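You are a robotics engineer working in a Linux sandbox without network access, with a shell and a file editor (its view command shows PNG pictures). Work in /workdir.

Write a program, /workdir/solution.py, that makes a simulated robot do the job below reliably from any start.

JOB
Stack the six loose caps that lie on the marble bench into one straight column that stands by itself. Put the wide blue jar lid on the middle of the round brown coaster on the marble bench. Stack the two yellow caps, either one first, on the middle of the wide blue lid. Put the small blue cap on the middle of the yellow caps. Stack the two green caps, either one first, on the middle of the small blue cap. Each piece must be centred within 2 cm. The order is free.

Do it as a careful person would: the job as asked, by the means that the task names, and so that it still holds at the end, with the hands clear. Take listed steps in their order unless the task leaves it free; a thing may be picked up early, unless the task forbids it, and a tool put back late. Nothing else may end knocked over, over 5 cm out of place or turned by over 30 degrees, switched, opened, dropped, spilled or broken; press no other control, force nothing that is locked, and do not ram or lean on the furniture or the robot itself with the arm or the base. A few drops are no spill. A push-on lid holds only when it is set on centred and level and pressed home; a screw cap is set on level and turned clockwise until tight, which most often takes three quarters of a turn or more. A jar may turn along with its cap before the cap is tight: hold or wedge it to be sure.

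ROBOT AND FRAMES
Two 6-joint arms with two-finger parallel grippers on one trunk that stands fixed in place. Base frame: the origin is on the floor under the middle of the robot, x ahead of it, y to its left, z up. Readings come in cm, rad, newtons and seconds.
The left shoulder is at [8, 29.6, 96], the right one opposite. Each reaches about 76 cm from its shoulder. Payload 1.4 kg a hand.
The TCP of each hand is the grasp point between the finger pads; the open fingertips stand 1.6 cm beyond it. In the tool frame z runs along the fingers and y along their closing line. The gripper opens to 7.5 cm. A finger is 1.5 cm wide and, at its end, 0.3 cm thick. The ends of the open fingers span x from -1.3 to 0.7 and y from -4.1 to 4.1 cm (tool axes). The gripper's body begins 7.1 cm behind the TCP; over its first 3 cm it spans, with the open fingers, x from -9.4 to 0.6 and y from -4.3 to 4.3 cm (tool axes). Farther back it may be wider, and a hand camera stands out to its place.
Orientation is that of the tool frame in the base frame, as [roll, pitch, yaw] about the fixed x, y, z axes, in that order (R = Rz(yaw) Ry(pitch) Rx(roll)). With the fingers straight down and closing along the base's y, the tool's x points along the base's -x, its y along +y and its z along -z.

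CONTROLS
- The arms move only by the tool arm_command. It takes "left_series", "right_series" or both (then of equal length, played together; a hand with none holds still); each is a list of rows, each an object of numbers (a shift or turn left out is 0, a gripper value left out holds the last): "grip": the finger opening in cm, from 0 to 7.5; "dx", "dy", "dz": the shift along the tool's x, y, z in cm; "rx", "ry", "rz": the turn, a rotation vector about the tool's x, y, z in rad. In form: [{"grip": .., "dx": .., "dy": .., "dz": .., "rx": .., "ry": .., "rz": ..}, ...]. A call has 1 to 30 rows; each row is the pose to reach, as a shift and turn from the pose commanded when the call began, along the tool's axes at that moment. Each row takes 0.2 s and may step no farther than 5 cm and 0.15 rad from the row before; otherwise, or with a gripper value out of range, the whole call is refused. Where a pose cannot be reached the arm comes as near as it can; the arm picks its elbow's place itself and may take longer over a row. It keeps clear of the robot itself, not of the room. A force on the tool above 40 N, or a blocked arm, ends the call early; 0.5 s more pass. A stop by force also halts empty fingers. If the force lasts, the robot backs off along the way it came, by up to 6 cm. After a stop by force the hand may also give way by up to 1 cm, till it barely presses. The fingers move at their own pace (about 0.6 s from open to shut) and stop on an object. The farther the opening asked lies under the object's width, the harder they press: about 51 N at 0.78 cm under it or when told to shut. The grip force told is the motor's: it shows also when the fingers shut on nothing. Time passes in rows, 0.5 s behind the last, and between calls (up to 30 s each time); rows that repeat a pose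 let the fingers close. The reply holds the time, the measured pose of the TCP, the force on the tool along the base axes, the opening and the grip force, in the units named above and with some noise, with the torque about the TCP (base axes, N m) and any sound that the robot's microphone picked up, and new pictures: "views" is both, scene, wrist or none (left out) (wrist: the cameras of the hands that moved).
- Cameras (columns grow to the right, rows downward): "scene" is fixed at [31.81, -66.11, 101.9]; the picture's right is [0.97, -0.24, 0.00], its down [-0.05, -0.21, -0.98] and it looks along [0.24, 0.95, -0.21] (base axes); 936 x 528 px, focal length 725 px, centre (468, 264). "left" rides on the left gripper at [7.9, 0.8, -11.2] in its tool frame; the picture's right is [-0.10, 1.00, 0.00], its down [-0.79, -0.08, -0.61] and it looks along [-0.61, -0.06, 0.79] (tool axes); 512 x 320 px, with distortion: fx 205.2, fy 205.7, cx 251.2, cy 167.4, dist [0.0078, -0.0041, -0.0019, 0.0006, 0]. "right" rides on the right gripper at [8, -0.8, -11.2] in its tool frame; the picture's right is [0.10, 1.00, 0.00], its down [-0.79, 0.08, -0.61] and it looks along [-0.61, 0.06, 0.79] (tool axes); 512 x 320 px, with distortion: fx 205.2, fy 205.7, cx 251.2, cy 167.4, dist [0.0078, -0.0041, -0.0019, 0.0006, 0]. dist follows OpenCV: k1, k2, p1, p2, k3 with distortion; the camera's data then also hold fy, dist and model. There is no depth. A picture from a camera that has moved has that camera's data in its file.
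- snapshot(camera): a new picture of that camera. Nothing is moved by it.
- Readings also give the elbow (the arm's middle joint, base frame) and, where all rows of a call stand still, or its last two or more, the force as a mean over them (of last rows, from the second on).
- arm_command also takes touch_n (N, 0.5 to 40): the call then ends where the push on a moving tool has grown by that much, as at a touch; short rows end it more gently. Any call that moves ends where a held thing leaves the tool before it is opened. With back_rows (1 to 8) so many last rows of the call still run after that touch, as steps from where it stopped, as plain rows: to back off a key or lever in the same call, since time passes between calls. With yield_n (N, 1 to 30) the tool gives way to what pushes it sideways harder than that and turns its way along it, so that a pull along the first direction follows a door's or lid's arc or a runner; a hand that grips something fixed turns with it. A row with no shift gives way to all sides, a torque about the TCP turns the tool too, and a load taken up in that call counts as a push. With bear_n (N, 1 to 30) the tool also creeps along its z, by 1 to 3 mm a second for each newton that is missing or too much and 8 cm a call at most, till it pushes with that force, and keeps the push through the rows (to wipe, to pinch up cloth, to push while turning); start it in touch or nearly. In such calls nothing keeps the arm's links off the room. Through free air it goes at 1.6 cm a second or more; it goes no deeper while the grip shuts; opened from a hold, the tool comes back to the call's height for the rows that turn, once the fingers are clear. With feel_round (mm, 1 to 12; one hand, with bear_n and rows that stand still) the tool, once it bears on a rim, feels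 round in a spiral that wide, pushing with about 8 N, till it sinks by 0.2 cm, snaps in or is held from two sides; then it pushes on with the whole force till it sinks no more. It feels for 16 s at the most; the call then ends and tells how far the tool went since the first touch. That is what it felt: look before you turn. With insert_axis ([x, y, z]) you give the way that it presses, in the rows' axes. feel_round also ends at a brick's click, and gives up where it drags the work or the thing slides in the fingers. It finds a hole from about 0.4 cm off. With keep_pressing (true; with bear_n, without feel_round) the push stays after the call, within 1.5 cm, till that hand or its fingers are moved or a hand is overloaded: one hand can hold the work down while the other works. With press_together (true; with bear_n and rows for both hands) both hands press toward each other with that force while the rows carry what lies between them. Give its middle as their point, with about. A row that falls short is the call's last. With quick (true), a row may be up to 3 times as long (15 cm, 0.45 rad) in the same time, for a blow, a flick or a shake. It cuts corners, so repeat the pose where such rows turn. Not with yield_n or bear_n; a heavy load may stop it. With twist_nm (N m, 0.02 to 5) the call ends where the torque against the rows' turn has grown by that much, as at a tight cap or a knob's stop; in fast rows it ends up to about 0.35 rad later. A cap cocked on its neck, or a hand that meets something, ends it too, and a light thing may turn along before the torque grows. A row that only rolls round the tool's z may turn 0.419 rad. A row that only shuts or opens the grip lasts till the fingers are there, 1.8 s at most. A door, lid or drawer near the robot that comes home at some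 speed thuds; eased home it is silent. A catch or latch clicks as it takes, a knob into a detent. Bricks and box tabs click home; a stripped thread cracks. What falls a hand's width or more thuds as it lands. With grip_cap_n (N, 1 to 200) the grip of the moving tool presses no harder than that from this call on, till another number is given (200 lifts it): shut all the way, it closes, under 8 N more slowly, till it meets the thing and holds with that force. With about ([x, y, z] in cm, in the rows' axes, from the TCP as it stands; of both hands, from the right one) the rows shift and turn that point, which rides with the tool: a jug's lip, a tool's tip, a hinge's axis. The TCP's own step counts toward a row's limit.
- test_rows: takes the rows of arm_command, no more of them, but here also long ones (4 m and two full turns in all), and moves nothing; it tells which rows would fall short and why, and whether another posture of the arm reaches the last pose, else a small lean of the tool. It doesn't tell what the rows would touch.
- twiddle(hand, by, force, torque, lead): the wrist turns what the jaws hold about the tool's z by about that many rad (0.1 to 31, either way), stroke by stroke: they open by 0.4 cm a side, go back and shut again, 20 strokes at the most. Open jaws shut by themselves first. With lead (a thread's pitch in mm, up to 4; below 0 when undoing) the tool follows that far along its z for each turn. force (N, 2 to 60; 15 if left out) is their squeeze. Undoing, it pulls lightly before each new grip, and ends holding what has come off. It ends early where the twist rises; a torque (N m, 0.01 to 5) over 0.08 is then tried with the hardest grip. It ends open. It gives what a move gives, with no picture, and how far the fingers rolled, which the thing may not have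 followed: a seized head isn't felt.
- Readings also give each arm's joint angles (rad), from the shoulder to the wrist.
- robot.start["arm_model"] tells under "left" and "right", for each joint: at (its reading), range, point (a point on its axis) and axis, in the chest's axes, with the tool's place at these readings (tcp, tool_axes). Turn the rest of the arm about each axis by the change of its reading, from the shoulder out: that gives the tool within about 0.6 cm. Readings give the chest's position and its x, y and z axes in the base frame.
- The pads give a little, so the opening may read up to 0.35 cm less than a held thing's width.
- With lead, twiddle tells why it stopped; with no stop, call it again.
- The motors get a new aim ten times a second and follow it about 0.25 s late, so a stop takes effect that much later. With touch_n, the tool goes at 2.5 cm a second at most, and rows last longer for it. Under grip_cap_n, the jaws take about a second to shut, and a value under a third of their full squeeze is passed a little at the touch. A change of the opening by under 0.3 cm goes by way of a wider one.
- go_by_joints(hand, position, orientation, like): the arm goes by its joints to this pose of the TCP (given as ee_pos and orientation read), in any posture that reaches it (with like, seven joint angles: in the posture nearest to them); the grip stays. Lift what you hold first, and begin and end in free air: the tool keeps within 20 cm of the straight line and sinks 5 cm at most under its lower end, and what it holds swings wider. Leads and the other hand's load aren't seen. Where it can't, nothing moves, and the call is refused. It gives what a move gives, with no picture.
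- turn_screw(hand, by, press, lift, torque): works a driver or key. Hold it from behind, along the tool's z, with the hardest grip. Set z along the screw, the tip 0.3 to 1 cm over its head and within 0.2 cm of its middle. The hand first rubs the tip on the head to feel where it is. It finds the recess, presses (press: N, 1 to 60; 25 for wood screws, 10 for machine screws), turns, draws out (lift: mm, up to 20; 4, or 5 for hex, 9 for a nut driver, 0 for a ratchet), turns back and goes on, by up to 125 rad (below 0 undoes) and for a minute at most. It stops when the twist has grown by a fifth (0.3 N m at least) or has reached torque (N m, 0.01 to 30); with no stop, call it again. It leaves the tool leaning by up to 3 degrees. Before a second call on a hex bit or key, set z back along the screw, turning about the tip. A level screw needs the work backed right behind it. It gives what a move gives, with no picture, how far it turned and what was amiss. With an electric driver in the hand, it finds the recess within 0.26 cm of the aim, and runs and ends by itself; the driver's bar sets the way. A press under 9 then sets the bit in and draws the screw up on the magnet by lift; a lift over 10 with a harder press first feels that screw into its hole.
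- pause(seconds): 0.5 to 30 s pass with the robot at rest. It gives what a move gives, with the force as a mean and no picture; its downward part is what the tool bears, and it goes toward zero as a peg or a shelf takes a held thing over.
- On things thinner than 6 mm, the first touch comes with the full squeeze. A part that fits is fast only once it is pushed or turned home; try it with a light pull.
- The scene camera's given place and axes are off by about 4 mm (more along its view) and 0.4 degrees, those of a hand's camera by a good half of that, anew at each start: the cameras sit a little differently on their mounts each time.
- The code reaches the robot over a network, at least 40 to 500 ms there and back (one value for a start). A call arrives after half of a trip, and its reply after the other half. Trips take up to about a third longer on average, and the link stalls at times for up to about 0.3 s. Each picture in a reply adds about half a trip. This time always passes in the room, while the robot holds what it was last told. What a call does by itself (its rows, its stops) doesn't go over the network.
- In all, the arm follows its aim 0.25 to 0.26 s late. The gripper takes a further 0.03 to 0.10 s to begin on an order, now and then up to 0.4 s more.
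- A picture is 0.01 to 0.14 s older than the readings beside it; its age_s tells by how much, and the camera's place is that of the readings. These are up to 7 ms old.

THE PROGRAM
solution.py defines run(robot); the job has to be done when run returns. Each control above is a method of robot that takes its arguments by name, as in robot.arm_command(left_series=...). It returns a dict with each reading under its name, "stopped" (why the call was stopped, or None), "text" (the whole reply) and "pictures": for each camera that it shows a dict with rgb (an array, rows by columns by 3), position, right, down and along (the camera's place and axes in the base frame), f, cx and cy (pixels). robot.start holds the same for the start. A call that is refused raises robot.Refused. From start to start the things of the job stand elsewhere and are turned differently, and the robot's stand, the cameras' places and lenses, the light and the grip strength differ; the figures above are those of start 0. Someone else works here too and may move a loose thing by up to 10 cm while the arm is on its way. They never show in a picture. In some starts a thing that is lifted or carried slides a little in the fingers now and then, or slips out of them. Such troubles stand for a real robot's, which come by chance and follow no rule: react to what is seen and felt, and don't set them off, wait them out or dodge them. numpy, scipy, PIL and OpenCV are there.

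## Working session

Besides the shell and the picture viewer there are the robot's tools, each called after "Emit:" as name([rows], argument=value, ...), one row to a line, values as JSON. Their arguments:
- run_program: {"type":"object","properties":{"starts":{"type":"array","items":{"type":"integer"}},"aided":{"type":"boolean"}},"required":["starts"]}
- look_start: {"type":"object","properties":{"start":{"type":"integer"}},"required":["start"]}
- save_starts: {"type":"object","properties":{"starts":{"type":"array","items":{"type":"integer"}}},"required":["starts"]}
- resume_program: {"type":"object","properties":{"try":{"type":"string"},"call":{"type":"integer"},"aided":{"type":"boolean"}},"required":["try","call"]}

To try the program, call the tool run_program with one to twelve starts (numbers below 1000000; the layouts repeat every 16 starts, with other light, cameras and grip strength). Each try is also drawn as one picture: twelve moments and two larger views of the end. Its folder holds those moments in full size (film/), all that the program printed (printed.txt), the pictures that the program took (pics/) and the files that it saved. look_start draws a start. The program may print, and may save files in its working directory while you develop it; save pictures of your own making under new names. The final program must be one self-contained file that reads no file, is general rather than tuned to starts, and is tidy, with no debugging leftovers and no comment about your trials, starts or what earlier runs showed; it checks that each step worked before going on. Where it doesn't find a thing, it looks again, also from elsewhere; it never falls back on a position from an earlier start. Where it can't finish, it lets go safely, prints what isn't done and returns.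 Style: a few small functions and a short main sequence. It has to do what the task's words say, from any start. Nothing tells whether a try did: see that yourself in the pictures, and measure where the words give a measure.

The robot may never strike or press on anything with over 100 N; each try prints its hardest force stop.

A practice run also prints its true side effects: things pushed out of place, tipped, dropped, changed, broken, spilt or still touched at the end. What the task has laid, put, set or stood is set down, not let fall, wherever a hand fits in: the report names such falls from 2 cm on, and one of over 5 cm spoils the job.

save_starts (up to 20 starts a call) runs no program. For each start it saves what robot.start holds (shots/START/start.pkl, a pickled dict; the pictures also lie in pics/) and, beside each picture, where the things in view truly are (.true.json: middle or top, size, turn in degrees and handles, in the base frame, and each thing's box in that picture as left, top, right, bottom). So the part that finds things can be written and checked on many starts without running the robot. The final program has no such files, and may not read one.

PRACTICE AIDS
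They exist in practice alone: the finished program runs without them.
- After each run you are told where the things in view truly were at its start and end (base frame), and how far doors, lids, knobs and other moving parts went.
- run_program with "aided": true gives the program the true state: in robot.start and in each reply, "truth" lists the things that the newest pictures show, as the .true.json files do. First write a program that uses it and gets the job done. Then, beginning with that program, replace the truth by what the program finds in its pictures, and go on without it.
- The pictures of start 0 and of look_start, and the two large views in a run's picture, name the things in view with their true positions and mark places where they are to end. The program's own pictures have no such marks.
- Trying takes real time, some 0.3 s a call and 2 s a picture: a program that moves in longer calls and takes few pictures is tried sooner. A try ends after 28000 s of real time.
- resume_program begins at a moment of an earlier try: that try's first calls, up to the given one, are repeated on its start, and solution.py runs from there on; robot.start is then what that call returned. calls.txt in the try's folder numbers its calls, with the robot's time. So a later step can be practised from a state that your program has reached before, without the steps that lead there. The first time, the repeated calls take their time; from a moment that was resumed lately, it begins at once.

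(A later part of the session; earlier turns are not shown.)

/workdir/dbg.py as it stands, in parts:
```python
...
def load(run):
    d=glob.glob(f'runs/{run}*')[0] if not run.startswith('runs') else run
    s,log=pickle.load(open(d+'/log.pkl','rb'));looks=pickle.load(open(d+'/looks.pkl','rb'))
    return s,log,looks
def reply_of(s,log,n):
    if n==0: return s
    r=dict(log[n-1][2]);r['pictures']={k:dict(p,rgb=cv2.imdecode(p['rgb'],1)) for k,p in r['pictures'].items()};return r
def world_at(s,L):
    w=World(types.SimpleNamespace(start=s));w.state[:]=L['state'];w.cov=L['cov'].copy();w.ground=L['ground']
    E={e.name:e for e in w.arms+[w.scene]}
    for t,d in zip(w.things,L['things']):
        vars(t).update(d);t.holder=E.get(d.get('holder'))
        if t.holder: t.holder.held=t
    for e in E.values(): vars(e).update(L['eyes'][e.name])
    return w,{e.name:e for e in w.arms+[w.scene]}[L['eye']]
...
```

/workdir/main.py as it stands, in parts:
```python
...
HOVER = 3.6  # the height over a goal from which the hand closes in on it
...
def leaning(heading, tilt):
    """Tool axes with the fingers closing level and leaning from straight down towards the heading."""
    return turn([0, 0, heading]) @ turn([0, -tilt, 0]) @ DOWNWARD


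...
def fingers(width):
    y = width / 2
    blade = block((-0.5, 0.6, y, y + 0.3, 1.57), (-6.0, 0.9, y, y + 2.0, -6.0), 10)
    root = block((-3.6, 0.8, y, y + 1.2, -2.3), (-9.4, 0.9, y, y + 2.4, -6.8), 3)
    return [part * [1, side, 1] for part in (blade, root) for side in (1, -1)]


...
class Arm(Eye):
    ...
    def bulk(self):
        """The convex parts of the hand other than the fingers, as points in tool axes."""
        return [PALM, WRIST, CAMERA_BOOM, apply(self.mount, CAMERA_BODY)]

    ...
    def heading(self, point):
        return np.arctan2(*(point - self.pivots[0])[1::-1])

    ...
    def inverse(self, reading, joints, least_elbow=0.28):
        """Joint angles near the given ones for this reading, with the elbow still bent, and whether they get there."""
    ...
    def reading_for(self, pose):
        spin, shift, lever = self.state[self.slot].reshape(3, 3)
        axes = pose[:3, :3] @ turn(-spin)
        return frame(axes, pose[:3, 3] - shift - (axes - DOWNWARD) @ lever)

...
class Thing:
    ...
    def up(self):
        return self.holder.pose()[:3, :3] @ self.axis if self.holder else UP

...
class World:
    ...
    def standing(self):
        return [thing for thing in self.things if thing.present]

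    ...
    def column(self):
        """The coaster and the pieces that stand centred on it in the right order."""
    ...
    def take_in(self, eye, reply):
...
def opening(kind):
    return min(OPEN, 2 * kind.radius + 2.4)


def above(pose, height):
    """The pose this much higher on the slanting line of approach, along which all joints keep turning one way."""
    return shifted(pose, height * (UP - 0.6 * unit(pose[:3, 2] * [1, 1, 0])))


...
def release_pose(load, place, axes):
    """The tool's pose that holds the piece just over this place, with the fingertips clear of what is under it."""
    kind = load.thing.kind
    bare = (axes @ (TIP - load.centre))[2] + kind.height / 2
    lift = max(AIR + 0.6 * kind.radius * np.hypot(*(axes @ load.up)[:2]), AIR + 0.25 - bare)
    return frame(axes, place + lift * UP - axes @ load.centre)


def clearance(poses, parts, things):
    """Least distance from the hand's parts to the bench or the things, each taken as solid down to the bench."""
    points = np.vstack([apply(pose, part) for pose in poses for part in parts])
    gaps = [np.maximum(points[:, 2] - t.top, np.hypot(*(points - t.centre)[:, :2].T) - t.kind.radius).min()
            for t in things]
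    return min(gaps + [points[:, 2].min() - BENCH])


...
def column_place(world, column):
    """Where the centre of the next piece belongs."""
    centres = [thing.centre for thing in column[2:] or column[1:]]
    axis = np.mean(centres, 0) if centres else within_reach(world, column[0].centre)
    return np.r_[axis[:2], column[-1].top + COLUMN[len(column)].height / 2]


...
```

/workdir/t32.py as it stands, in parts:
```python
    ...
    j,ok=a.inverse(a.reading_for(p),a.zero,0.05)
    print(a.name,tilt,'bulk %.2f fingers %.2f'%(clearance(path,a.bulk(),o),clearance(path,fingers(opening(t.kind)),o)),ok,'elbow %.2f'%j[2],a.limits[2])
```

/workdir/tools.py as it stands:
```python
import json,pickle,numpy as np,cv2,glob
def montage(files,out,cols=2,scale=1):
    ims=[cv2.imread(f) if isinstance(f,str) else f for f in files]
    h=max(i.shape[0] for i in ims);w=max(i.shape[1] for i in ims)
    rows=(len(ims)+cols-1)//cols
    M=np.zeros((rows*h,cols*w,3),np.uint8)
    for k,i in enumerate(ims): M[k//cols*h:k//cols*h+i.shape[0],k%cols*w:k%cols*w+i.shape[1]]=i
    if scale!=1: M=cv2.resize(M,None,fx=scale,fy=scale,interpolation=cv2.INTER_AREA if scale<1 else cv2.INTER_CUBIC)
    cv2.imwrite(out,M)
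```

```bash
cd /workdir && grep -c "SET.*72.6\|SET.*73.3\|SET.*72.5" runs/02[1-5]*/trace.txt | grep -v ":0" | tr '\n' ' '; cat > t39.py <<'EOF'
from dbg import *
run=sys.argv[1]
s,log,looks=load(run)
for n in map(int,sys.argv[2:]):
    L=next(l for l in looks if l['n']==n);w,eye=world_at(s,L);w.take_in(eye,reply_of(s,log,n))
    a=next(a for a in w.arms if a.held);ld=a.load;col=w.column();P=column_place(w,col);print(n,'place',P,'coaster',col[0].centre,'load',ld.centre,np.degrees(np.arctan2(-ld.up[0],-ld.up[2])))
    for slant in (-.05,0,.05,.1,.15,.2):
        level=np.arctan2(-ld.up[0],-ld.up[2]);p=release_pose(ld,P,leaning(a.heading(P),level+slant));path=[above(p,h) for h in(0,1,2,HOVER)];o=w.standing()
        print('  slant',slant,'bulk %.2f fingers %.2f'%(clearance(path,a.bulk(),o),clearance(path,fingers(opening(ld.thing.kind)),o)),[('%.2f'%j[2],ok) for j,ok in(a.inverse(q,a.zero,.05) for q in(p,a.reading_for(p)))])
EOF
python t39.py 025_start3036 30 61 92; sed -n 8,30p runs/025_start3036/trace.txt | cut -c1-150
```

```text
runs/021_start1057/trace.txt:1 runs/021_start1070/trace.txt:1 runs/021_start2000/trace.txt:6 runs/021_start2006/trace.txt:1 runs/022_start46/trace.txt:1 runs/022_start48/trace.txt:5 runs/022_start49/trace.txt:1 runs/023_start3006/trace.txt:1 runs/023_start3008/trace.txt:1 runs/023_start3009/trace.txt:1 runs/024_start3014/trace.txt:1 runs/024_start3022/trace.txt:2 runs/025_start3024/trace.txt:2 runs/025_start3025/trace.txt:1 runs/025_start3030/trace.txt:1 runs/025_start3036/trace.txt:2 runs/025_start3038/trace.txt:2 runs/025_start3040/trace.txt:1 30 place [70.57  4.65 73.89] coaster [70.57  4.65 72.29] load [0.35 0.01 1.47] 54.892090304396014
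  slant -0.05 bulk 2.46 fingers 1.39 [('0.70', True), ('0.57', True)]
  slant 0 bulk 1.53 fingers 1.29 [('0.84', True), ('0.74', True)]
  slant 0.05 bulk 0.76 fingers 1.38 [('0.94', True), ('0.86', True)]
  slant 0.1 bulk 0.00 fingers 1.47 [('1.02', True), ('0.95', True)]
  slant 0.15 bulk -0.75 fingers 1.57 [('1.09', True), ('1.02', True)]
  slant 0.2 bulk -1.50 fingers 1.66 [('1.15', True), ('1.08', True)]
61 place [70.74  4.64 73.9 ] coaster [70.74  4.64 72.3 ] load [0.31 0.01 1.36] 54.98510037302543
  slant -0.05 bulk 2.35 fingers 1.29 [('0.67', True), ('0.57', True)]
  slant 0 bulk 1.41 fingers 1.19 [('0.81', True), ('0.74', True)]
  slant 0.05 bulk 0.65 fingers 1.29 [('0.91', True), ('0.85', True)]
  slant 0.1 bulk -0.11 fingers 1.39 [('1.00', True), ('0.94', True)]
  slant 0.15 bulk -0.86 fingers 1.48 [('1.07', True), ('1.02', True)]
  slant 0.2 bulk -1.60 fingers 1.58 [('1.12', True), ('1.08', True)]
92 place [70.62  4.55 73.9 ] coaster [70.62  4.55 72.3 ] load [ 0.51 -0.    1.35] 54.79314098811629
  slant -0.05 bulk 2.55 fingers 1.44 [('0.65', True), ('0.55', True)]
  slant 0 bulk 1.63 fingers 1.35 [('0.79', True), ('0.72', True)]
  slant 0.05 bulk 0.88 fingers 1.46 [('0.90', True), ('0.84', True)]
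  slant 0.1 bulk 0.12 fingers 1.56 [('0.99', True), ('0.94', True)]
  slant 0.15 bulk -0.62 fingers 1.66 [('1.06', True), ('1.01', True)]
  slant 0.2 bulk -1.36 fingers 1.76 [('1.12', True), ('1.07', True)]
PICK #14 t=24.0 wide blue lid [47.98 20.01 73.3 ] left tilt 55 swing 0
    grip#18 7.5 -> 7.5
  look#19 scene CLYY.GG    
  look#20 left CLYYBGG [45.11 20.64 78.39]   
    mv#21 miss [0. 1. 1.] q3 2.47
  look#22 left CLY.BGG [45.81 20.39 76.66]   
    mv#23 miss [ 1.  1. -0.] q3 2.44
  look#24 left CLY.BG. [46.48 20.24 75.49]   
    mv#25 miss [1. 0. 1.] q3 2.40
  look#26 left .LY.BG. [47.06 20.16 74.48]   
    grip#27 0.0 -> 6.42
  look#29 left C^Y.BG. [47.07 20.17 76.56] load [0.36 0.01 1.46] pitch 55  
  look#30 scene C^YY.GG  load [0.35 0.01 1.47] pitch 55  
SET #30 [48.97 18.06 73.3 ] tilt 55 swing 0
  look#32 scene C^YY.GG  load [0.37 0.02 1.5 ] pitch 55  
  look#33 left .^YYBGG [45.84 19.16 78.02] load [0.37 0.01 1.47] pitch 55  
    mv#34 miss [ 1. -0.  3.] q3 2.42
  look#35 left .^YYBGG [46.69 18.65 76.59] load [0.36 0.01 1.47] pitch 55  
  look#36 scene C^YY.GG  load [0.35 0.01 1.47] pitch 55  
    mv#37 miss [ 1. -1.  1.] q3 2.38
  look#38 left .^YYBGG [47.3  18.51 75.44] load [0.35 0.01 1.48] pitch 55  
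  look#39 scene C^YY.GG  load [0.35 0.01 1.48] pitch 55  
    mv#40 miss [0. 0. 0.] q3 2.35
```

```bash
cd /workdir && for r in 021_start2000 022_start48 025_start3024 025_start3038 024_start3022; do echo $r; grep -E "^PICK|^SET" runs/$r/trace.txt | cut -c1-90 | sed 's/t=[0-9.]* //; s/ swing -\?0//' | paste - - ; done; python t39.py 021_start2000 30 61
```

```text
021_start2000
PICK #14 wide blue lid [52.95 19.96 73.3 ] left tilt 55	SET #30 [72.35  7.02 73.91] tilt 58
PICK #47 yellow cap [64.65 19.79 72.65] left tilt 52	SET #61 [72.52  6.69 75.85] tilt 58
PICK #78 yellow cap [49.64  8.7  72.66] left tilt 52	SET #92 [72.66  6.67 77.18] tilt 58
PICK #109 small blue cap [ 64.86 -10.47  72.65] right tilt 49	SET #125 [62.   -5.86 72.65] tilt 50
PICK #142 small blue cap [61.87 -5.83 72.65] left tilt 52	SET #158 [72.62  6.69 78.47] tilt 58
PICK #186 green cap [ 54.8  -10.42  72.55] left tilt 52	SET #200 [72.61  6.72 79.68] tilt 58
PICK #217 green cap [49.81 -2.41 72.57] left tilt 52	SET #231 [72.68  6.76 80.78] tilt 58
022_start48
PICK #14 wide blue lid [52.72 19.88 73.3 ] left tilt 55	SET #30 [70.4   9.96 73.89] tilt 55
PICK #44 wide blue lid [63.28 13.74 73.3 ] left tilt 55	SET #58 [72.29  6.94 73.93] tilt 58
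PICK #76 yellow cap [64.19 18.25 72.65] left tilt 52	PICK #85 yellow cap [63.34 23.91 72.66] left tilt 52
PICK #94 yellow cap [64.79 20.19 72.65] left tilt 52	SET #108 [72.54  6.93 75.87] tilt 58
PICK #125 yellow cap [49.26 13.08 72.65] left tilt 52	PICK #134 yellow cap [49.74  9.15 72.65] left tilt 52
SET #148 [72.55  7.06 77.19] tilt 58	PICK #165 small blue cap [64.89 -9.94 72.64] right tilt 49
SET #181 [61.79 -6.1  72.65] tilt 49	PICK #198 small blue cap [61.83 -6.19 72.65] left tilt 52
SET #214 [72.51  6.96 78.5 ] tilt 58	PICK #232 green cap [54.86 -9.99 72.54] left tilt 49
SET #246 [72.49  7.01 79.7 ] tilt 58	PICK #263 green cap [49.82 -1.98 72.57] left tilt 52
SET #277 [72.51  7.01 80.82] tilt 58	
025_start3024
PICK #14 wide blue lid [52.71 20.04 73.3 ] left tilt 55	SET #30 [72.3   6.97 73.9 ] tilt 58
PICK #47 yellow cap [64.74 20.02 72.65] left tilt 52	SET #61 [72.56  6.79 75.86] tilt 58
PICK #79 yellow cap [49.77  8.96 72.66] left tilt 52	SET #93 [72.88  6.7  77.18] tilt 58
PICK #110 small blue cap [ 65.33 -10.05  72.65] right tilt 49	SET #126 [61.74 -5.97 72.65] tilt 49
PICK #144 small blue cap [61.52 -5.69 72.65] left tilt 52	SET #160 [72.86  6.72 78.49] tilt 58
PICK #178 green cap [ 55.15 -10.14  72.56] left tilt 52	SET #192 [72.9   6.77 79.68] tilt 58
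PICK #209 green cap [50.1  -2.16 72.56] left tilt 52	SET #223 [72.92  6.82 80.79] tilt 58
025_start3038
PICK #14 wide blue lid [52.69 10.02 73.3 ] right tilt 52	SET #28 [71.63 -8.06 73.88] tilt 55
PICK #46 yellow cap [64.63 10.24 72.67] left tilt 37	SET #62 [61.71  8.14 72.65] tilt 37
PICK #79 yellow cap [61.66  8.35 72.65] left tilt 31	SET #93 [61.71  8.14 72.65] tilt 31
PICK #110 yellow cap [61.63  8.08 72.65] right tilt 49 swing -12	SET #126 [72.12 -8.18 75.82] tilt 55
PICK #154 yellow cap [49.9  -0.69 72.65] right tilt 49	SET #168 [72.12 -8.2  77.14] tilt 55
PICK #185 small blue cap [ 64.99 -19.81  72.63] right tilt 49	SET #199 [72.22 -8.15 78.45] tilt 55
PICK #217 green cap [ 54.96 -19.84  72.56] right tilt 49	SET #231 [72.18 -8.08 79.64] tilt 55
PICK #258 green cap [ 49.95 -11.8   72.56] right tilt 49	SET #272 [72.12 -8.22 80.75] tilt 55
024_start3022
PICK #14 wide blue lid [52.57 10.08 73.3 ] right tilt 52	PICK #28 wide blue lid [52.45 10.05 73.3 ] right tilt 55
SET #44 [71.65 -8.15 73.9 ] tilt 55	PICK #62 yellow cap [64.4  10.18 72.65] left tilt 37
SET #78 [61.62  8.09 72.65] tilt 37	SET #88 [57.62  8.09 72.65] tilt 37
PICK #105 yellow cap [57.56  8.11 72.65] right tilt 52	SET #121 [71.81 -8.22 75.82] tilt 55
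PICK #139 yellow cap [49.38 -0.81 72.65] right tilt 52	SET #153 [71.74 -8.33 77.13] tilt 56
PICK #170 small blue cap [ 64.53 -19.9   72.63] right tilt 52	SET #184 [71.73 -8.33 78.44] tilt 55
PICK #202 green cap [ 54.52 -19.98  72.56] right tilt 52	SET #216 [71.75 -8.34 79.63] tilt 55
PICK #233 green cap [ 49.4  -11.97  72.56] right tilt 52	SET #247 [71.76 -8.34 80.75] tilt 55
30 place [72.36  7.01 73.91] coaster [72.92  6.82 72.31] load [0.55 0.   1.35] 55.07507568077549
  slant -0.05 bulk 2.81 fingers 1.48 [('0.48', True), ('0.78', True)]
  slant 0 bulk 1.84 fingers 1.39 [('0.69', True), ('0.90', True)]
  slant 0.05 bulk 1.06 fingers 1.49 [('0.82', True), ('0.99', True)]
  slant 0.1 bulk 0.27 fingers 1.59 [('0.91', True), ('1.07', True)]
  slant 0.15 bulk -0.51 fingers 1.70 [('0.99', True), ('1.14', True)]
  slant 0.2 bulk -1.28 fingers 1.80 [('1.06', True), ('1.19', True)]
61 place [72.52  6.69 75.85] coaster [72.89  6.46 72.31] load [0.42 0.   1.44] 52.00240195617303
  slant -0.05 bulk 5.32 fingers 0.73 [('0.49', False), ('0.51', True)]
  slant 0 bulk 4.67 fingers 0.68 [('0.44', True), ('0.72', True)]
  slant 0.05 bulk 3.84 fingers 0.73 [('0.67', True), ('0.85', True)]
  slant 0.1 bulk 3.00 fingers 0.77 [('0.81', True), ('0.96', True)]
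  slant 0.15 bulk 2.16 fingers 0.82 [('0.91', True), ('1.04', True)]
  slant 0.2 bulk 1.32 fingers 0.87 [('0.99', True), ('1.11', True)]
```

```bash
cd /workdir && wc -l main.py && sed -n 1,420p main.py
```

```text
1032 main.py
"""Stack the six caps into one column on the coaster.

Every piece is a cylinder whose silhouette is fitted in the pictures. One Kalman filter holds the
pieces' places together with the errors of the cameras and arms, so that each look from close by
corrects the hand against the piece it works on. Lengths are in cm, angles in rad.
"""
from collections import namedtuple
from functools import partial
from itertools import product

import cv2
import numpy as np
from scipy.spatial.transform import Rotation

# bare: the height left free under the fingertips; leeway: how far off centre the next piece may stand on it
Kind = namedtuple("Kind", "name colour radius height bevel bare leeway")
COASTER = Kind("coaster", "cork", 5.0, 0.6, 0.05, 0.0, 1.4)
LID = Kind("wide blue lid", "blue", 3.18, 2.6, 0.14, 1.2, 1.0)
YELLOW = Kind("yellow cap", "yellow", 1.52, 1.3, 0.21, 0.33, 0.45)
BLUE = Kind("small blue cap", "blue", 1.53, 1.3, 0.24, 0.33, 0.7)
GREEN = Kind("green cap", "green", 1.32, 1.1, 0.26, 0.26, 0.55)
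COLUMN = [COASTER, LID, YELLOW, YELLOW, BLUE, GREEN, GREEN]
BENCH = 72.0
BENCH_MIDDLE = np.array([58.0, 0.0, BENCH])
UP = np.array([0.0, 0.0, 1.0])
DOWNWARD = np.diag([-1.0, 1.0, -1.0])  # tool axes with the fingers straight down

OPEN = 7.5
GRIP_FORCE = 20
HOVER = 3.6  # the height over a goal from which the hand closes in on it
FINE = 0.9  # the length of a row on that way
AIR = 0.25  # left under a piece as it is let go, so that the hand never drags the column
# least bend of the elbow, and slant of a piece as it is set down; a nearly straight arm moves erratically
EASY = ((0.85, 0), (0.8, 0.05), (0.75, 0.1))
STRAINED = ((0.7, 0.15), (0.5, 0.2))
STRETCHED = 0.4  # least bend of the elbow for a piece that can be got at in no other way
PAD = np.array([0.2, 0.0, 1.25])  # the point between the fingertips that a piece's axis passes through
TIP = np.array([0.6, 0.0, 1.57])  # the lowest corner of a leaning fingertip
FINGER_EDGE = np.array([[-1.59, 0.02, 0.3], [-0.46, 0.02, 1.57], [0.6, 0.03, 1.57],
                        [0.6, 0.3, 1.57], [0.7, 0.61, -0.6]])  # the corners of a fingertip that the hand's camera sees


class Mishap(Exception):
    """A step did not work out; the main loop looks again and starts the piece anew."""


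# Geometry

def unit(v):
    return v / np.linalg.norm(v, axis=-1, keepdims=True)


def ramp(x, low, high):
    return np.clip((x - low) / (high - low), 0, 1)


def turn(vector):
    return cv2.Rodrigues(np.array(vector, float))[0]


def frame(axes, position):
    pose = np.eye(4)
    pose[:3, :3], pose[:3, 3] = axes, position
    return pose


def shifted(pose, by):
    return frame(pose[:3, :3], pose[:3, 3] + by)


def apply(pose, points):
    return points @ pose[:3, :3].T + pose[:3, 3]


def local(pose, points):
    return (points - pose[:3, 3]) @ pose[:3, :3]


def gap(start, end):
    """Shift and rotation vector, in base axes, that lead from one pose to another."""
    return np.r_[end[:3, 3] - start[:3, 3], Rotation.from_matrix(end[:3, :3] @ start[:3, :3].T).as_rotvec()]


def between(start, end, share):
    way = share * gap(start, end)
    return frame(turn(way[3:]) @ start[:3, :3], start[:3, 3] + way[:3])


def leaning(heading, tilt):
    """Tool axes with the fingers closing level and leaning from straight down towards the heading."""
    return turn([0, 0, heading]) @ turn([0, -tilt, 0]) @ DOWNWARD


def apart(a, b):
    return float(np.hypot(*(a - b)[:2]))


def block(near, far, steps):
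    """Points that fill the space between two rectangles, each given as (x0, x1, y0, y1, z)."""
    return np.array([(x, y, z) for x0, x1, y0, y1, z in np.linspace(near, far, steps)
                     for x in np.linspace(x0, x1, 3) for y in np.linspace(y0, y1, 3)])


def fingers(width):
    y = width / 2
    blade = block((-0.5, 0.6, y, y + 0.3, 1.57), (-6.0, 0.9, y, y + 2.0, -6.0), 10)
    root = block((-3.6, 0.8, y, y + 1.2, -2.3), (-9.4, 0.9, y, y + 2.4, -6.8), 3)
    return [part * [1, side, 1] for part in (blade, root) for side in (1, -1)]


PALM = block((-9.4, 0.9, -4.5, 4.5, -6.0), (-9.4, 0.9, -4.5, 4.5, -10.0), 3)
WRIST = block((-7.5, -1.3, -3, 3, -10.0), (-8.0, -0.8, -3.5, 3.5, -26.0), 9)
CAMERA_BOOM = block((-1.5, 1.5, -1.2, 1.2, -12.0), (5.0, 8.0, -1.2, 1.2, -12.0), 3)
CAMERA_BODY = block((-1.2, 1.2, -1.2, 1.2, -0.2), (-1.2, 1.2, -1.2, 1.2, -2.6), 3)  # in the camera's axes


# Pictures

def camera_pose(picture):
    axes = np.transpose([picture[k] for k in ("right", "down", "along")])
    return frame(Rotation.from_matrix(axes).as_matrix(), picture["position"])


class View:
    """A picture with its camera, and for each colour a map of how well the pixels match it, relative to the marble."""

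    def __init__(self, picture):
        self.rgb = picture["rgb"].astype(np.float32)
        self.pose = camera_pose(picture)
        self.focal = np.array([picture["f"], picture.get("fy", picture["f"])])
        self.middle = np.array([picture["cx"], picture["cy"]]) - 0.5
        self.dist = np.array(picture.get("dist", np.zeros(5)), float)
        self.hands = self.cover([])
        log = np.log(cv2.GaussianBlur(self.rgb, (0, 0), 0.8) + 6)
        red, blue, light = log[..., 0] - log[..., 1], log[..., 2] - log[..., 1], log.max(2)
        marble = self.bench() & (light > 4.2)
        red, blue, light = (x - np.median(x[marble] if marble.any() else x) for x in (red, blue, light))
        self.match = {
            "yellow": (ramp(-blue, 0.22, 0.52) * ramp(red, 0.36, 0.28) * ramp(red, -0.1, -0.03)
                       * ramp(light, -1.3, -1.0)),
            "green": ramp(-red - 0.3 * abs(blue), 0.1, 0.3) * ramp(blue, 0.53, 0.38),
            "blue": ramp(blue, 0.35, 0.55) * ramp(-red - light, -0.1, 0.1),
            "cork": (ramp(red + 0.33 * blue, 0.02, 0.08) * ramp(red, 0.4, 0.3) * ramp(abs(blue + 0.1), 0.45, 0.35)
                     * ramp(light, -1.2, -0.9)),
            "dark": ramp(-light, 0.3, 0.9)}

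    def bench(self):
        """Mask of the pixels that look at the middle of the bench."""
        flat = (np.dstack(np.indices(self.rgb.shape[:2])[::-1]) - self.middle) / self.focal
        rays = flat @ self.pose[:3, :2].T + self.pose[:3, 2]
        points = self.pose[:3, 3] + rays * (BENCH - self.pose[2, 3]) / np.minimum(rays[..., 2:], -0.01)
        return (abs(points - BENCH_MIDDLE)[..., :2] < [20, 30]).all(2)

    def project(self, points):
        points = local(self.pose, np.reshape(points, (-1, 3)))
        x, y = (points[:, :2] / np.maximum(points[:, 2:], 0.5)).T
        k1, k2, p1, p2, _ = self.dist
        r2 = np.minimum(x * x + y * y, 4)
        grow = 1 + k1 * r2 + k2 * r2 * r2
        bent = np.c_[x * grow + 2 * p1 * x * y + p2 * (r2 + 2 * x * x),
                     y * grow + p1 * (r2 + 2 * y * y) + 2 * p2 * x * y]
        return bent * self.focal + self.middle

    def ray(self, pixel):
        flat = cv2.undistortPoints(((pixel - self.middle) / self.focal).reshape(1, 1, 2), np.eye(3), self.dist)
        return unit(self.pose[:3, :3] @ np.r_[flat.ravel(), 1])

    def depth(self, point):
        return local(self.pose, point)[2]

    def cover(self, bodies, margin=0):
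        """Mask of the pixels behind convex bodies, each given by its points."""
        mask = np.zeros(self.rgb.shape[:2], np.uint8)
        for points in bodies:
            if local(self.pose, points)[:, 2].min() > 1:
                cv2.fillConvexPoly(mask, cv2.convexHull(np.int32(16 * self.project(points))), 1, shift=4)
        return cv2.dilate(mask, cv2.getStructuringElement(cv2.MORPH_ELLIPSE, (2 * margin + 1,) * 2)).astype(np.float32)


def sample(image, pixels):
    pixels = np.atleast_3d(pixels.T).T.astype(np.float32) if pixels.ndim == 2 else pixels.astype(np.float32)
    return cv2.remap(image, pixels[..., 0], pixels[..., 1], cv2.INTER_LINEAR, borderMode=cv2.BORDER_REPLICATE)


def cylinder(kind, up=UP):
    """Points on the rims of a piece, as offsets from its centre."""
    side = unit(np.cross(up, [1, 0, 0]))
    angle = np.linspace(0, 2 * np.pi, 72, endpoint=False)[:, None]
    ring = np.cos(angle) * side + np.sin(angle) * np.cross(up, side)
    r, h, b = kind.radius, kind.height / 2, kind.bevel
    return np.vstack([ring * x + up * z for x, z in ((r, -h), (r, h - b), (r - 0.3 * b, h - 0.3 * b), (r - b, h))])


def silhouette(body, view, centre):
    """Evenly spaced points on a convex body's outline in the picture, and its outward normals there."""
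    pixels = view.project(centre + body)
    hull = cv2.convexHull(pixels.astype(np.float32), returnPoints=False)[:, 0]
    hull = np.r_[hull, hull[0]]
    along = np.r_[0, np.cumsum(np.linalg.norm(np.diff(pixels[hull], axis=0), axis=1))]
    points = centre + np.column_stack([np.interp(np.arange(64) * along[-1] / 64, along, c) for c in body[hull].T])
    pixels = view.project(points)
    tangent = unit(np.roll(pixels, -1, 0) - np.roll(pixels, 1, 0) + 1e-9)
    return points, np.c_[tangent[:, 1], -tangent[:, 0]]


def fingertips(width, view, offset):
    """Points on the outlines of both fingertips, in tool axes, and the outward normals in the picture."""
    points, normals = [], []
    for side in (1, -1):
        corners = (FINGER_EDGE + [0, width / 2, 0]) * [1, side, 1] + offset
        for a, b, count in zip(corners, corners[1:], (6, 8, 5, 12)):
            dx, dy = unit(view.project(b) - view.project(a))[0]
            points += [a + share * (b - a) for share in np.linspace(0.15, 0.85, count)]
            normals += [(side * dy, -side * dx)] * count
    return np.array(points), np.array(normals)


def edges(view, colour, pixels, normals, reach):
    """Along each normal: how many pixels out the colour ends, and how clearly."""
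    steps = np.arange(-reach - 3, reach + 3.01, 0.5)
    match = sample(view.match[colour], pixels[:, None] + steps[:, None] * normals[:, None])
    total = np.c_[np.zeros(len(match)), np.cumsum(match, 1)]
    drop = (total[:, 6:-7] - total[:, :-13] - total[:, 13:] + total[:, 7:-6]) / 6
    best = np.argmax(drop * (1 - 0.3 * (steps[6:-6] / reach) ** 2), 1)
    shift, across = steps[6:-6][best], np.arange(-2.5, 2.51, 0.5)
    for _ in range(2):
        rgb = sample(view.rgb, pixels[:, None] + (shift[:, None] + across)[..., None] * normals[:, None])
        outer = rgb[:, -2:].mean(1, keepdims=True)
        contrast = rgb[:, :2].mean(1, keepdims=True) - outer
        inside = ((rgb - outer) * contrast).sum(2) / ((contrast ** 2).sum(2) + 1)
        shift = shift + np.clip(0.5 * np.clip(inside, 0, 1).sum(1) - 2.75, -1, 1)
    return shift, drop[np.arange(len(best)), best]


Fit = namedtuple("Fit", "centre information visible agreeing")


def fit(view, colour, outline, guess, spread, hidden):
    """Shift a model until its outline lies on the picture's edges."""
    centre, prior = np.array(guess, float), np.diag(np.ones(3) / np.square(spread))
    for reach in (6, 4, 3):
        points, normals = outline(view, centre)
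        pixels = view.project(points)
        shift, clarity = edges(view, colour, pixels, normals, reach)
        framed = ((pixels > 4) & (pixels < np.array(hidden.shape[::-1]) - 5)).all(1)
        visible = framed & (sample(hidden, pixels)[0] < 0.5)
        slope = np.column_stack([((view.project(points + 0.01 * axis) - pixels) * normals).sum(1) / 0.01
                                 for axis in np.eye(3)])
        step = np.zeros(3)
        for scale in np.geomspace(reach, 1.0, 6):
            weight = visible * ramp(clarity, 0.15, 0.5) / (1 + ((shift - slope @ step) / scale) ** 2) ** 2
            information = slope.T * weight @ slope
            step = np.linalg.solve(information + prior, slope.T * weight @ shift + prior @ (guess - centre))
        centre = centre + step
    return Fit(centre, information, visible.mean(), (weight > 0.15).sum() / max(visible.sum(), 1))


def snap(view, colour, body, centre, hidden, reach):
    """Move a body across the line of sight, by up to reach pixels, to where it best covers its colour."""
    pixels = view.project(centre + body)
    low = np.floor(pixels.min(0)).astype(int) - 5
    size = np.ceil(pixels.max(0)).astype(int) + 6 - low
    hull = cv2.convexHull(np.int32(16 * (pixels - low)))
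    inside = cv2.fillConvexPoly(np.zeros(size[::-1], np.float32), hull, 1, shift=4)
    pattern = 2 * inside - cv2.dilate(inside, np.ones((9, 9)))
    score = (view.match[colour] - 0.4) * (1 - hidden)
    window = cv2.warpAffine(score, np.c_[np.eye(2), reach - low].astype(float), tuple((size + 2 * reach).tolist()))
    best = np.array(cv2.minMaxLoc(cv2.matchTemplate(window, pattern, cv2.TM_CCORR))[3]) - reach
    return centre + view.pose[:3, :2] @ (best / view.focal * view.depth(centre))


def find(view, kind, guess, spread, hidden, reach, up=UP):
    body = cylinder(kind, up)
    guess = snap(view, kind.colour, body, guess, hidden, reach)
    return fit(view, kind.colour, partial(silhouette, body), guess, spread, hidden)


# Cameras and arms

class Eye:
    """A camera whose true pose is off its readings by a turn, a shift, and a shift that changes with its slant."""

    def __init__(self, name, state, slot):
        self.name, self.state, self.slot = name, state, slot
        self.mount = self.given_mount = self.reading = np.eye(4)

    def pose(self):
        spin, shift, lever = self.state[self.slot].reshape(3, 3)
        axes = self.reading[:3, :3]
        return frame(axes @ turn(spin), self.reading[:3, 3] + shift + (axes - DOWNWARD) @ lever)

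    def view(self, reply):
        view = View(reply["pictures"][self.name])
        self.reading = view.pose @ np.linalg.inv(self.given_mount)
        view.pose = self.pose() @ self.mount
        return view


Load = namedtuple("Load", "thing centre up")  # a held piece, in tool axes


class Arm(Eye):
    """One arm: its kinematics, and straight moves that make up for the friction in its joints."""

    def __init__(self, name, state, slot, robot):
        super().__init__(name, state, slot)
        self.robot, model = robot, robot.start["arm_model"][name]
        chest = frame(np.transpose(robot.start["chest axes"]), robot.start["chest position"])
        self.used = np.flatnonzero(np.linalg.norm(model["axis"], axis=1) > 0.5)
        self.axes = unit(np.array(model["axis"])[self.used] @ chest[:3, :3].T)
        self.pivots = apply(chest, np.array(model["point"])[self.used])
        self.zero, self.limits = np.array(model["at"])[self.used], np.array(model["range"])[self.used]
        tool_axes = Rotation.from_matrix(chest[:3, :3] @ np.transpose(model["tool_axes"])).as_matrix()
        self.tool = frame(tool_axes, apply(chest, np.array(model["tcp"])))
        self.read(robot.start)
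        self.aim, self.parked, self.held, self.last_seen_at = self.joints, False, None, self.reading
        self.mount = self.given_mount = np.linalg.inv(self.reading) @ camera_pose(robot.start["pictures"][name])

    def read(self, reply):
        self.joints = np.array(reply[f"{self.name}_joint angles"])[self.used]
        self.width = reply[f"{self.name}_grip_width"]
        self.reading = self.forward(self.joints)[0]

    @property
    def load(self):
        return self.held and Load(self.held, self.state[self.held.slot], self.held.axis)

    def bulk(self):
        """The convex parts of the hand other than the fingers, as points in tool axes."""
        return [PALM, WRIST, CAMERA_BOOM, apply(self.mount, CAMERA_BODY)]

    def shape(self):
        """All convex parts of the hand as it is now, its load included."""
        load = [local(self.pose(), self.held.body())] if self.held else []
        return self.bulk() + fingers(self.width) + load

    def heading(self, point):
        return np.arctan2(*(point - self.pivots[0])[1::-1])

    def forward(self, joints):
        """The tool's pose as it would be read at these joint angles, and its Jacobian."""
        pose, lines = np.eye(4), []
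        for axis, pivot, angle in zip(self.axes, self.pivots, joints - self.zero):
            lines.append((pose[:3, :3] @ axis, apply(pose, pivot)))
            rotation = turn(axis * angle)
            pose = pose @ frame(rotation, pivot - rotation @ pivot)
        pose = pose @ self.tool
        axes, pivots = np.transpose(lines, (1, 0, 2))
        return pose, np.vstack([np.cross(axes, pose[:3, 3] - pivots).T, axes.T])

    def inverse(self, reading, joints, least_elbow=0.28):
        """Joint angles near the given ones for this reading, with the elbow still bent, and whether they get there."""
        low, high = self.limits[:, 0] + 0.03, self.limits[:, 1] - 0.03
        low[2] = least_elbow
        for _ in range(15):
            now, jacobian = self.forward(joints)
            error = gap(now, reading)
            if np.abs(error * [1, 1, 1, 30, 30, 30]).max() < 0.003:
                return joints, True
            step = np.linalg.lstsq(jacobian, error, rcond=None)[0]
            joints = np.clip(joints + step / max(1, np.abs(step).max() / 0.5), low, high)
        return joints, False

    def reading_for(self, pose):
        spin, shift, lever = self.state[self.slot].reshape(3, 3)
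        axes = pose[:3, :3] @ turn(-spin)
        return frame(axes, pose[:3, 3] - shift - (axes - DOWNWARD) @ lever)

    def reaches(self, pose, least_elbow):
        return all(self.inverse(p, self.zero, least_elbow)[1] for p in (pose, self.reading_for(pose)))

    def call(self, control, **arguments):
        try:
            reply = getattr(self.robot, control)(**arguments)
        except self.robot.Refused as refusal:
            reply = {"stopped": refusal}
        else:
            self.read(reply)
        if reply["stopped"]:
            self.aim = self.joints
            raise Mishap(f"the {self.name} arm stopped: {reply['stopped']}")
        if self.held and not self.holds():
            raise Mishap(f"the {self.held.kind.name} has slipped out of the fingers")

    def play(self, reading):
        """How far friction holds each joint behind its aim; at shoulder and elbow it grows with the reach."""
        reach = apart(reading[:3, 3], self.pivots[0])
        return np.array([0.003, 0.00023 * reach, 0.000175 * reach, 0.0055, 0.003, 0.003])

    def move(self, pose, stride=2.0):
        """Go straight to a true pose. Each joint is aimed beyond its path by its play, in the way it turns."""
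        start, end, aimed = self.reading, self.reading_for(pose), self.forward(self.aim)[0]
        length, angle = np.linalg.norm(gap(start, end).reshape(2, 3), axis=1)
        count = int(np.clip(max(length / stride, angle / 0.07) + 1, 2, 30))
        joints, lead, play, rows = self.joints, self.aim - self.joints, self.play(end), []
        for share in np.arange(1, count + 1) / count:
            step = self.inverse(between(start, end, share), joints)[0] - joints
            joints, lead = joints + step, np.clip(lead + 10 * step, -play, play)
            row = gap(aimed, self.forward(joints + lead)[0]).reshape(2, 3) @ aimed[:3, :3]
            rows.append(dict(zip(("dx", "dy", "dz", "rx", "ry", "rz"), row.ravel().tolist())))
        self.aim, self.parked = joints + lead, False
        self.call("arm_command", **{f"{self.name}_series": rows})

    def miss(self, pose):
        return gap(self.pose(), pose)[:3]

    def grip(self, width):
        self.call("arm_command", **{f"{self.name}_series": [{"grip": float(width)}] * 2}, grip_cap_n=GRIP_FORCE)

    def holds(self):
        return self.held is not None and self.width > 1.2 * self.held.kind.radius

    def fix_aim(self):
        """Command the present pose outright, in free air, so that the aim is known again."""
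        like = np.zeros(7)
        like[self.used] = self.aim = self.joints
        orientation = Rotation.from_matrix(self.reading[:3, :3]).as_euler("xyz")
        self.call("go_by_joints", hand=self.name, position=self.reading[:3, 3].tolist(),
                  orientation=orientation.tolist(), like=like.tolist())
```

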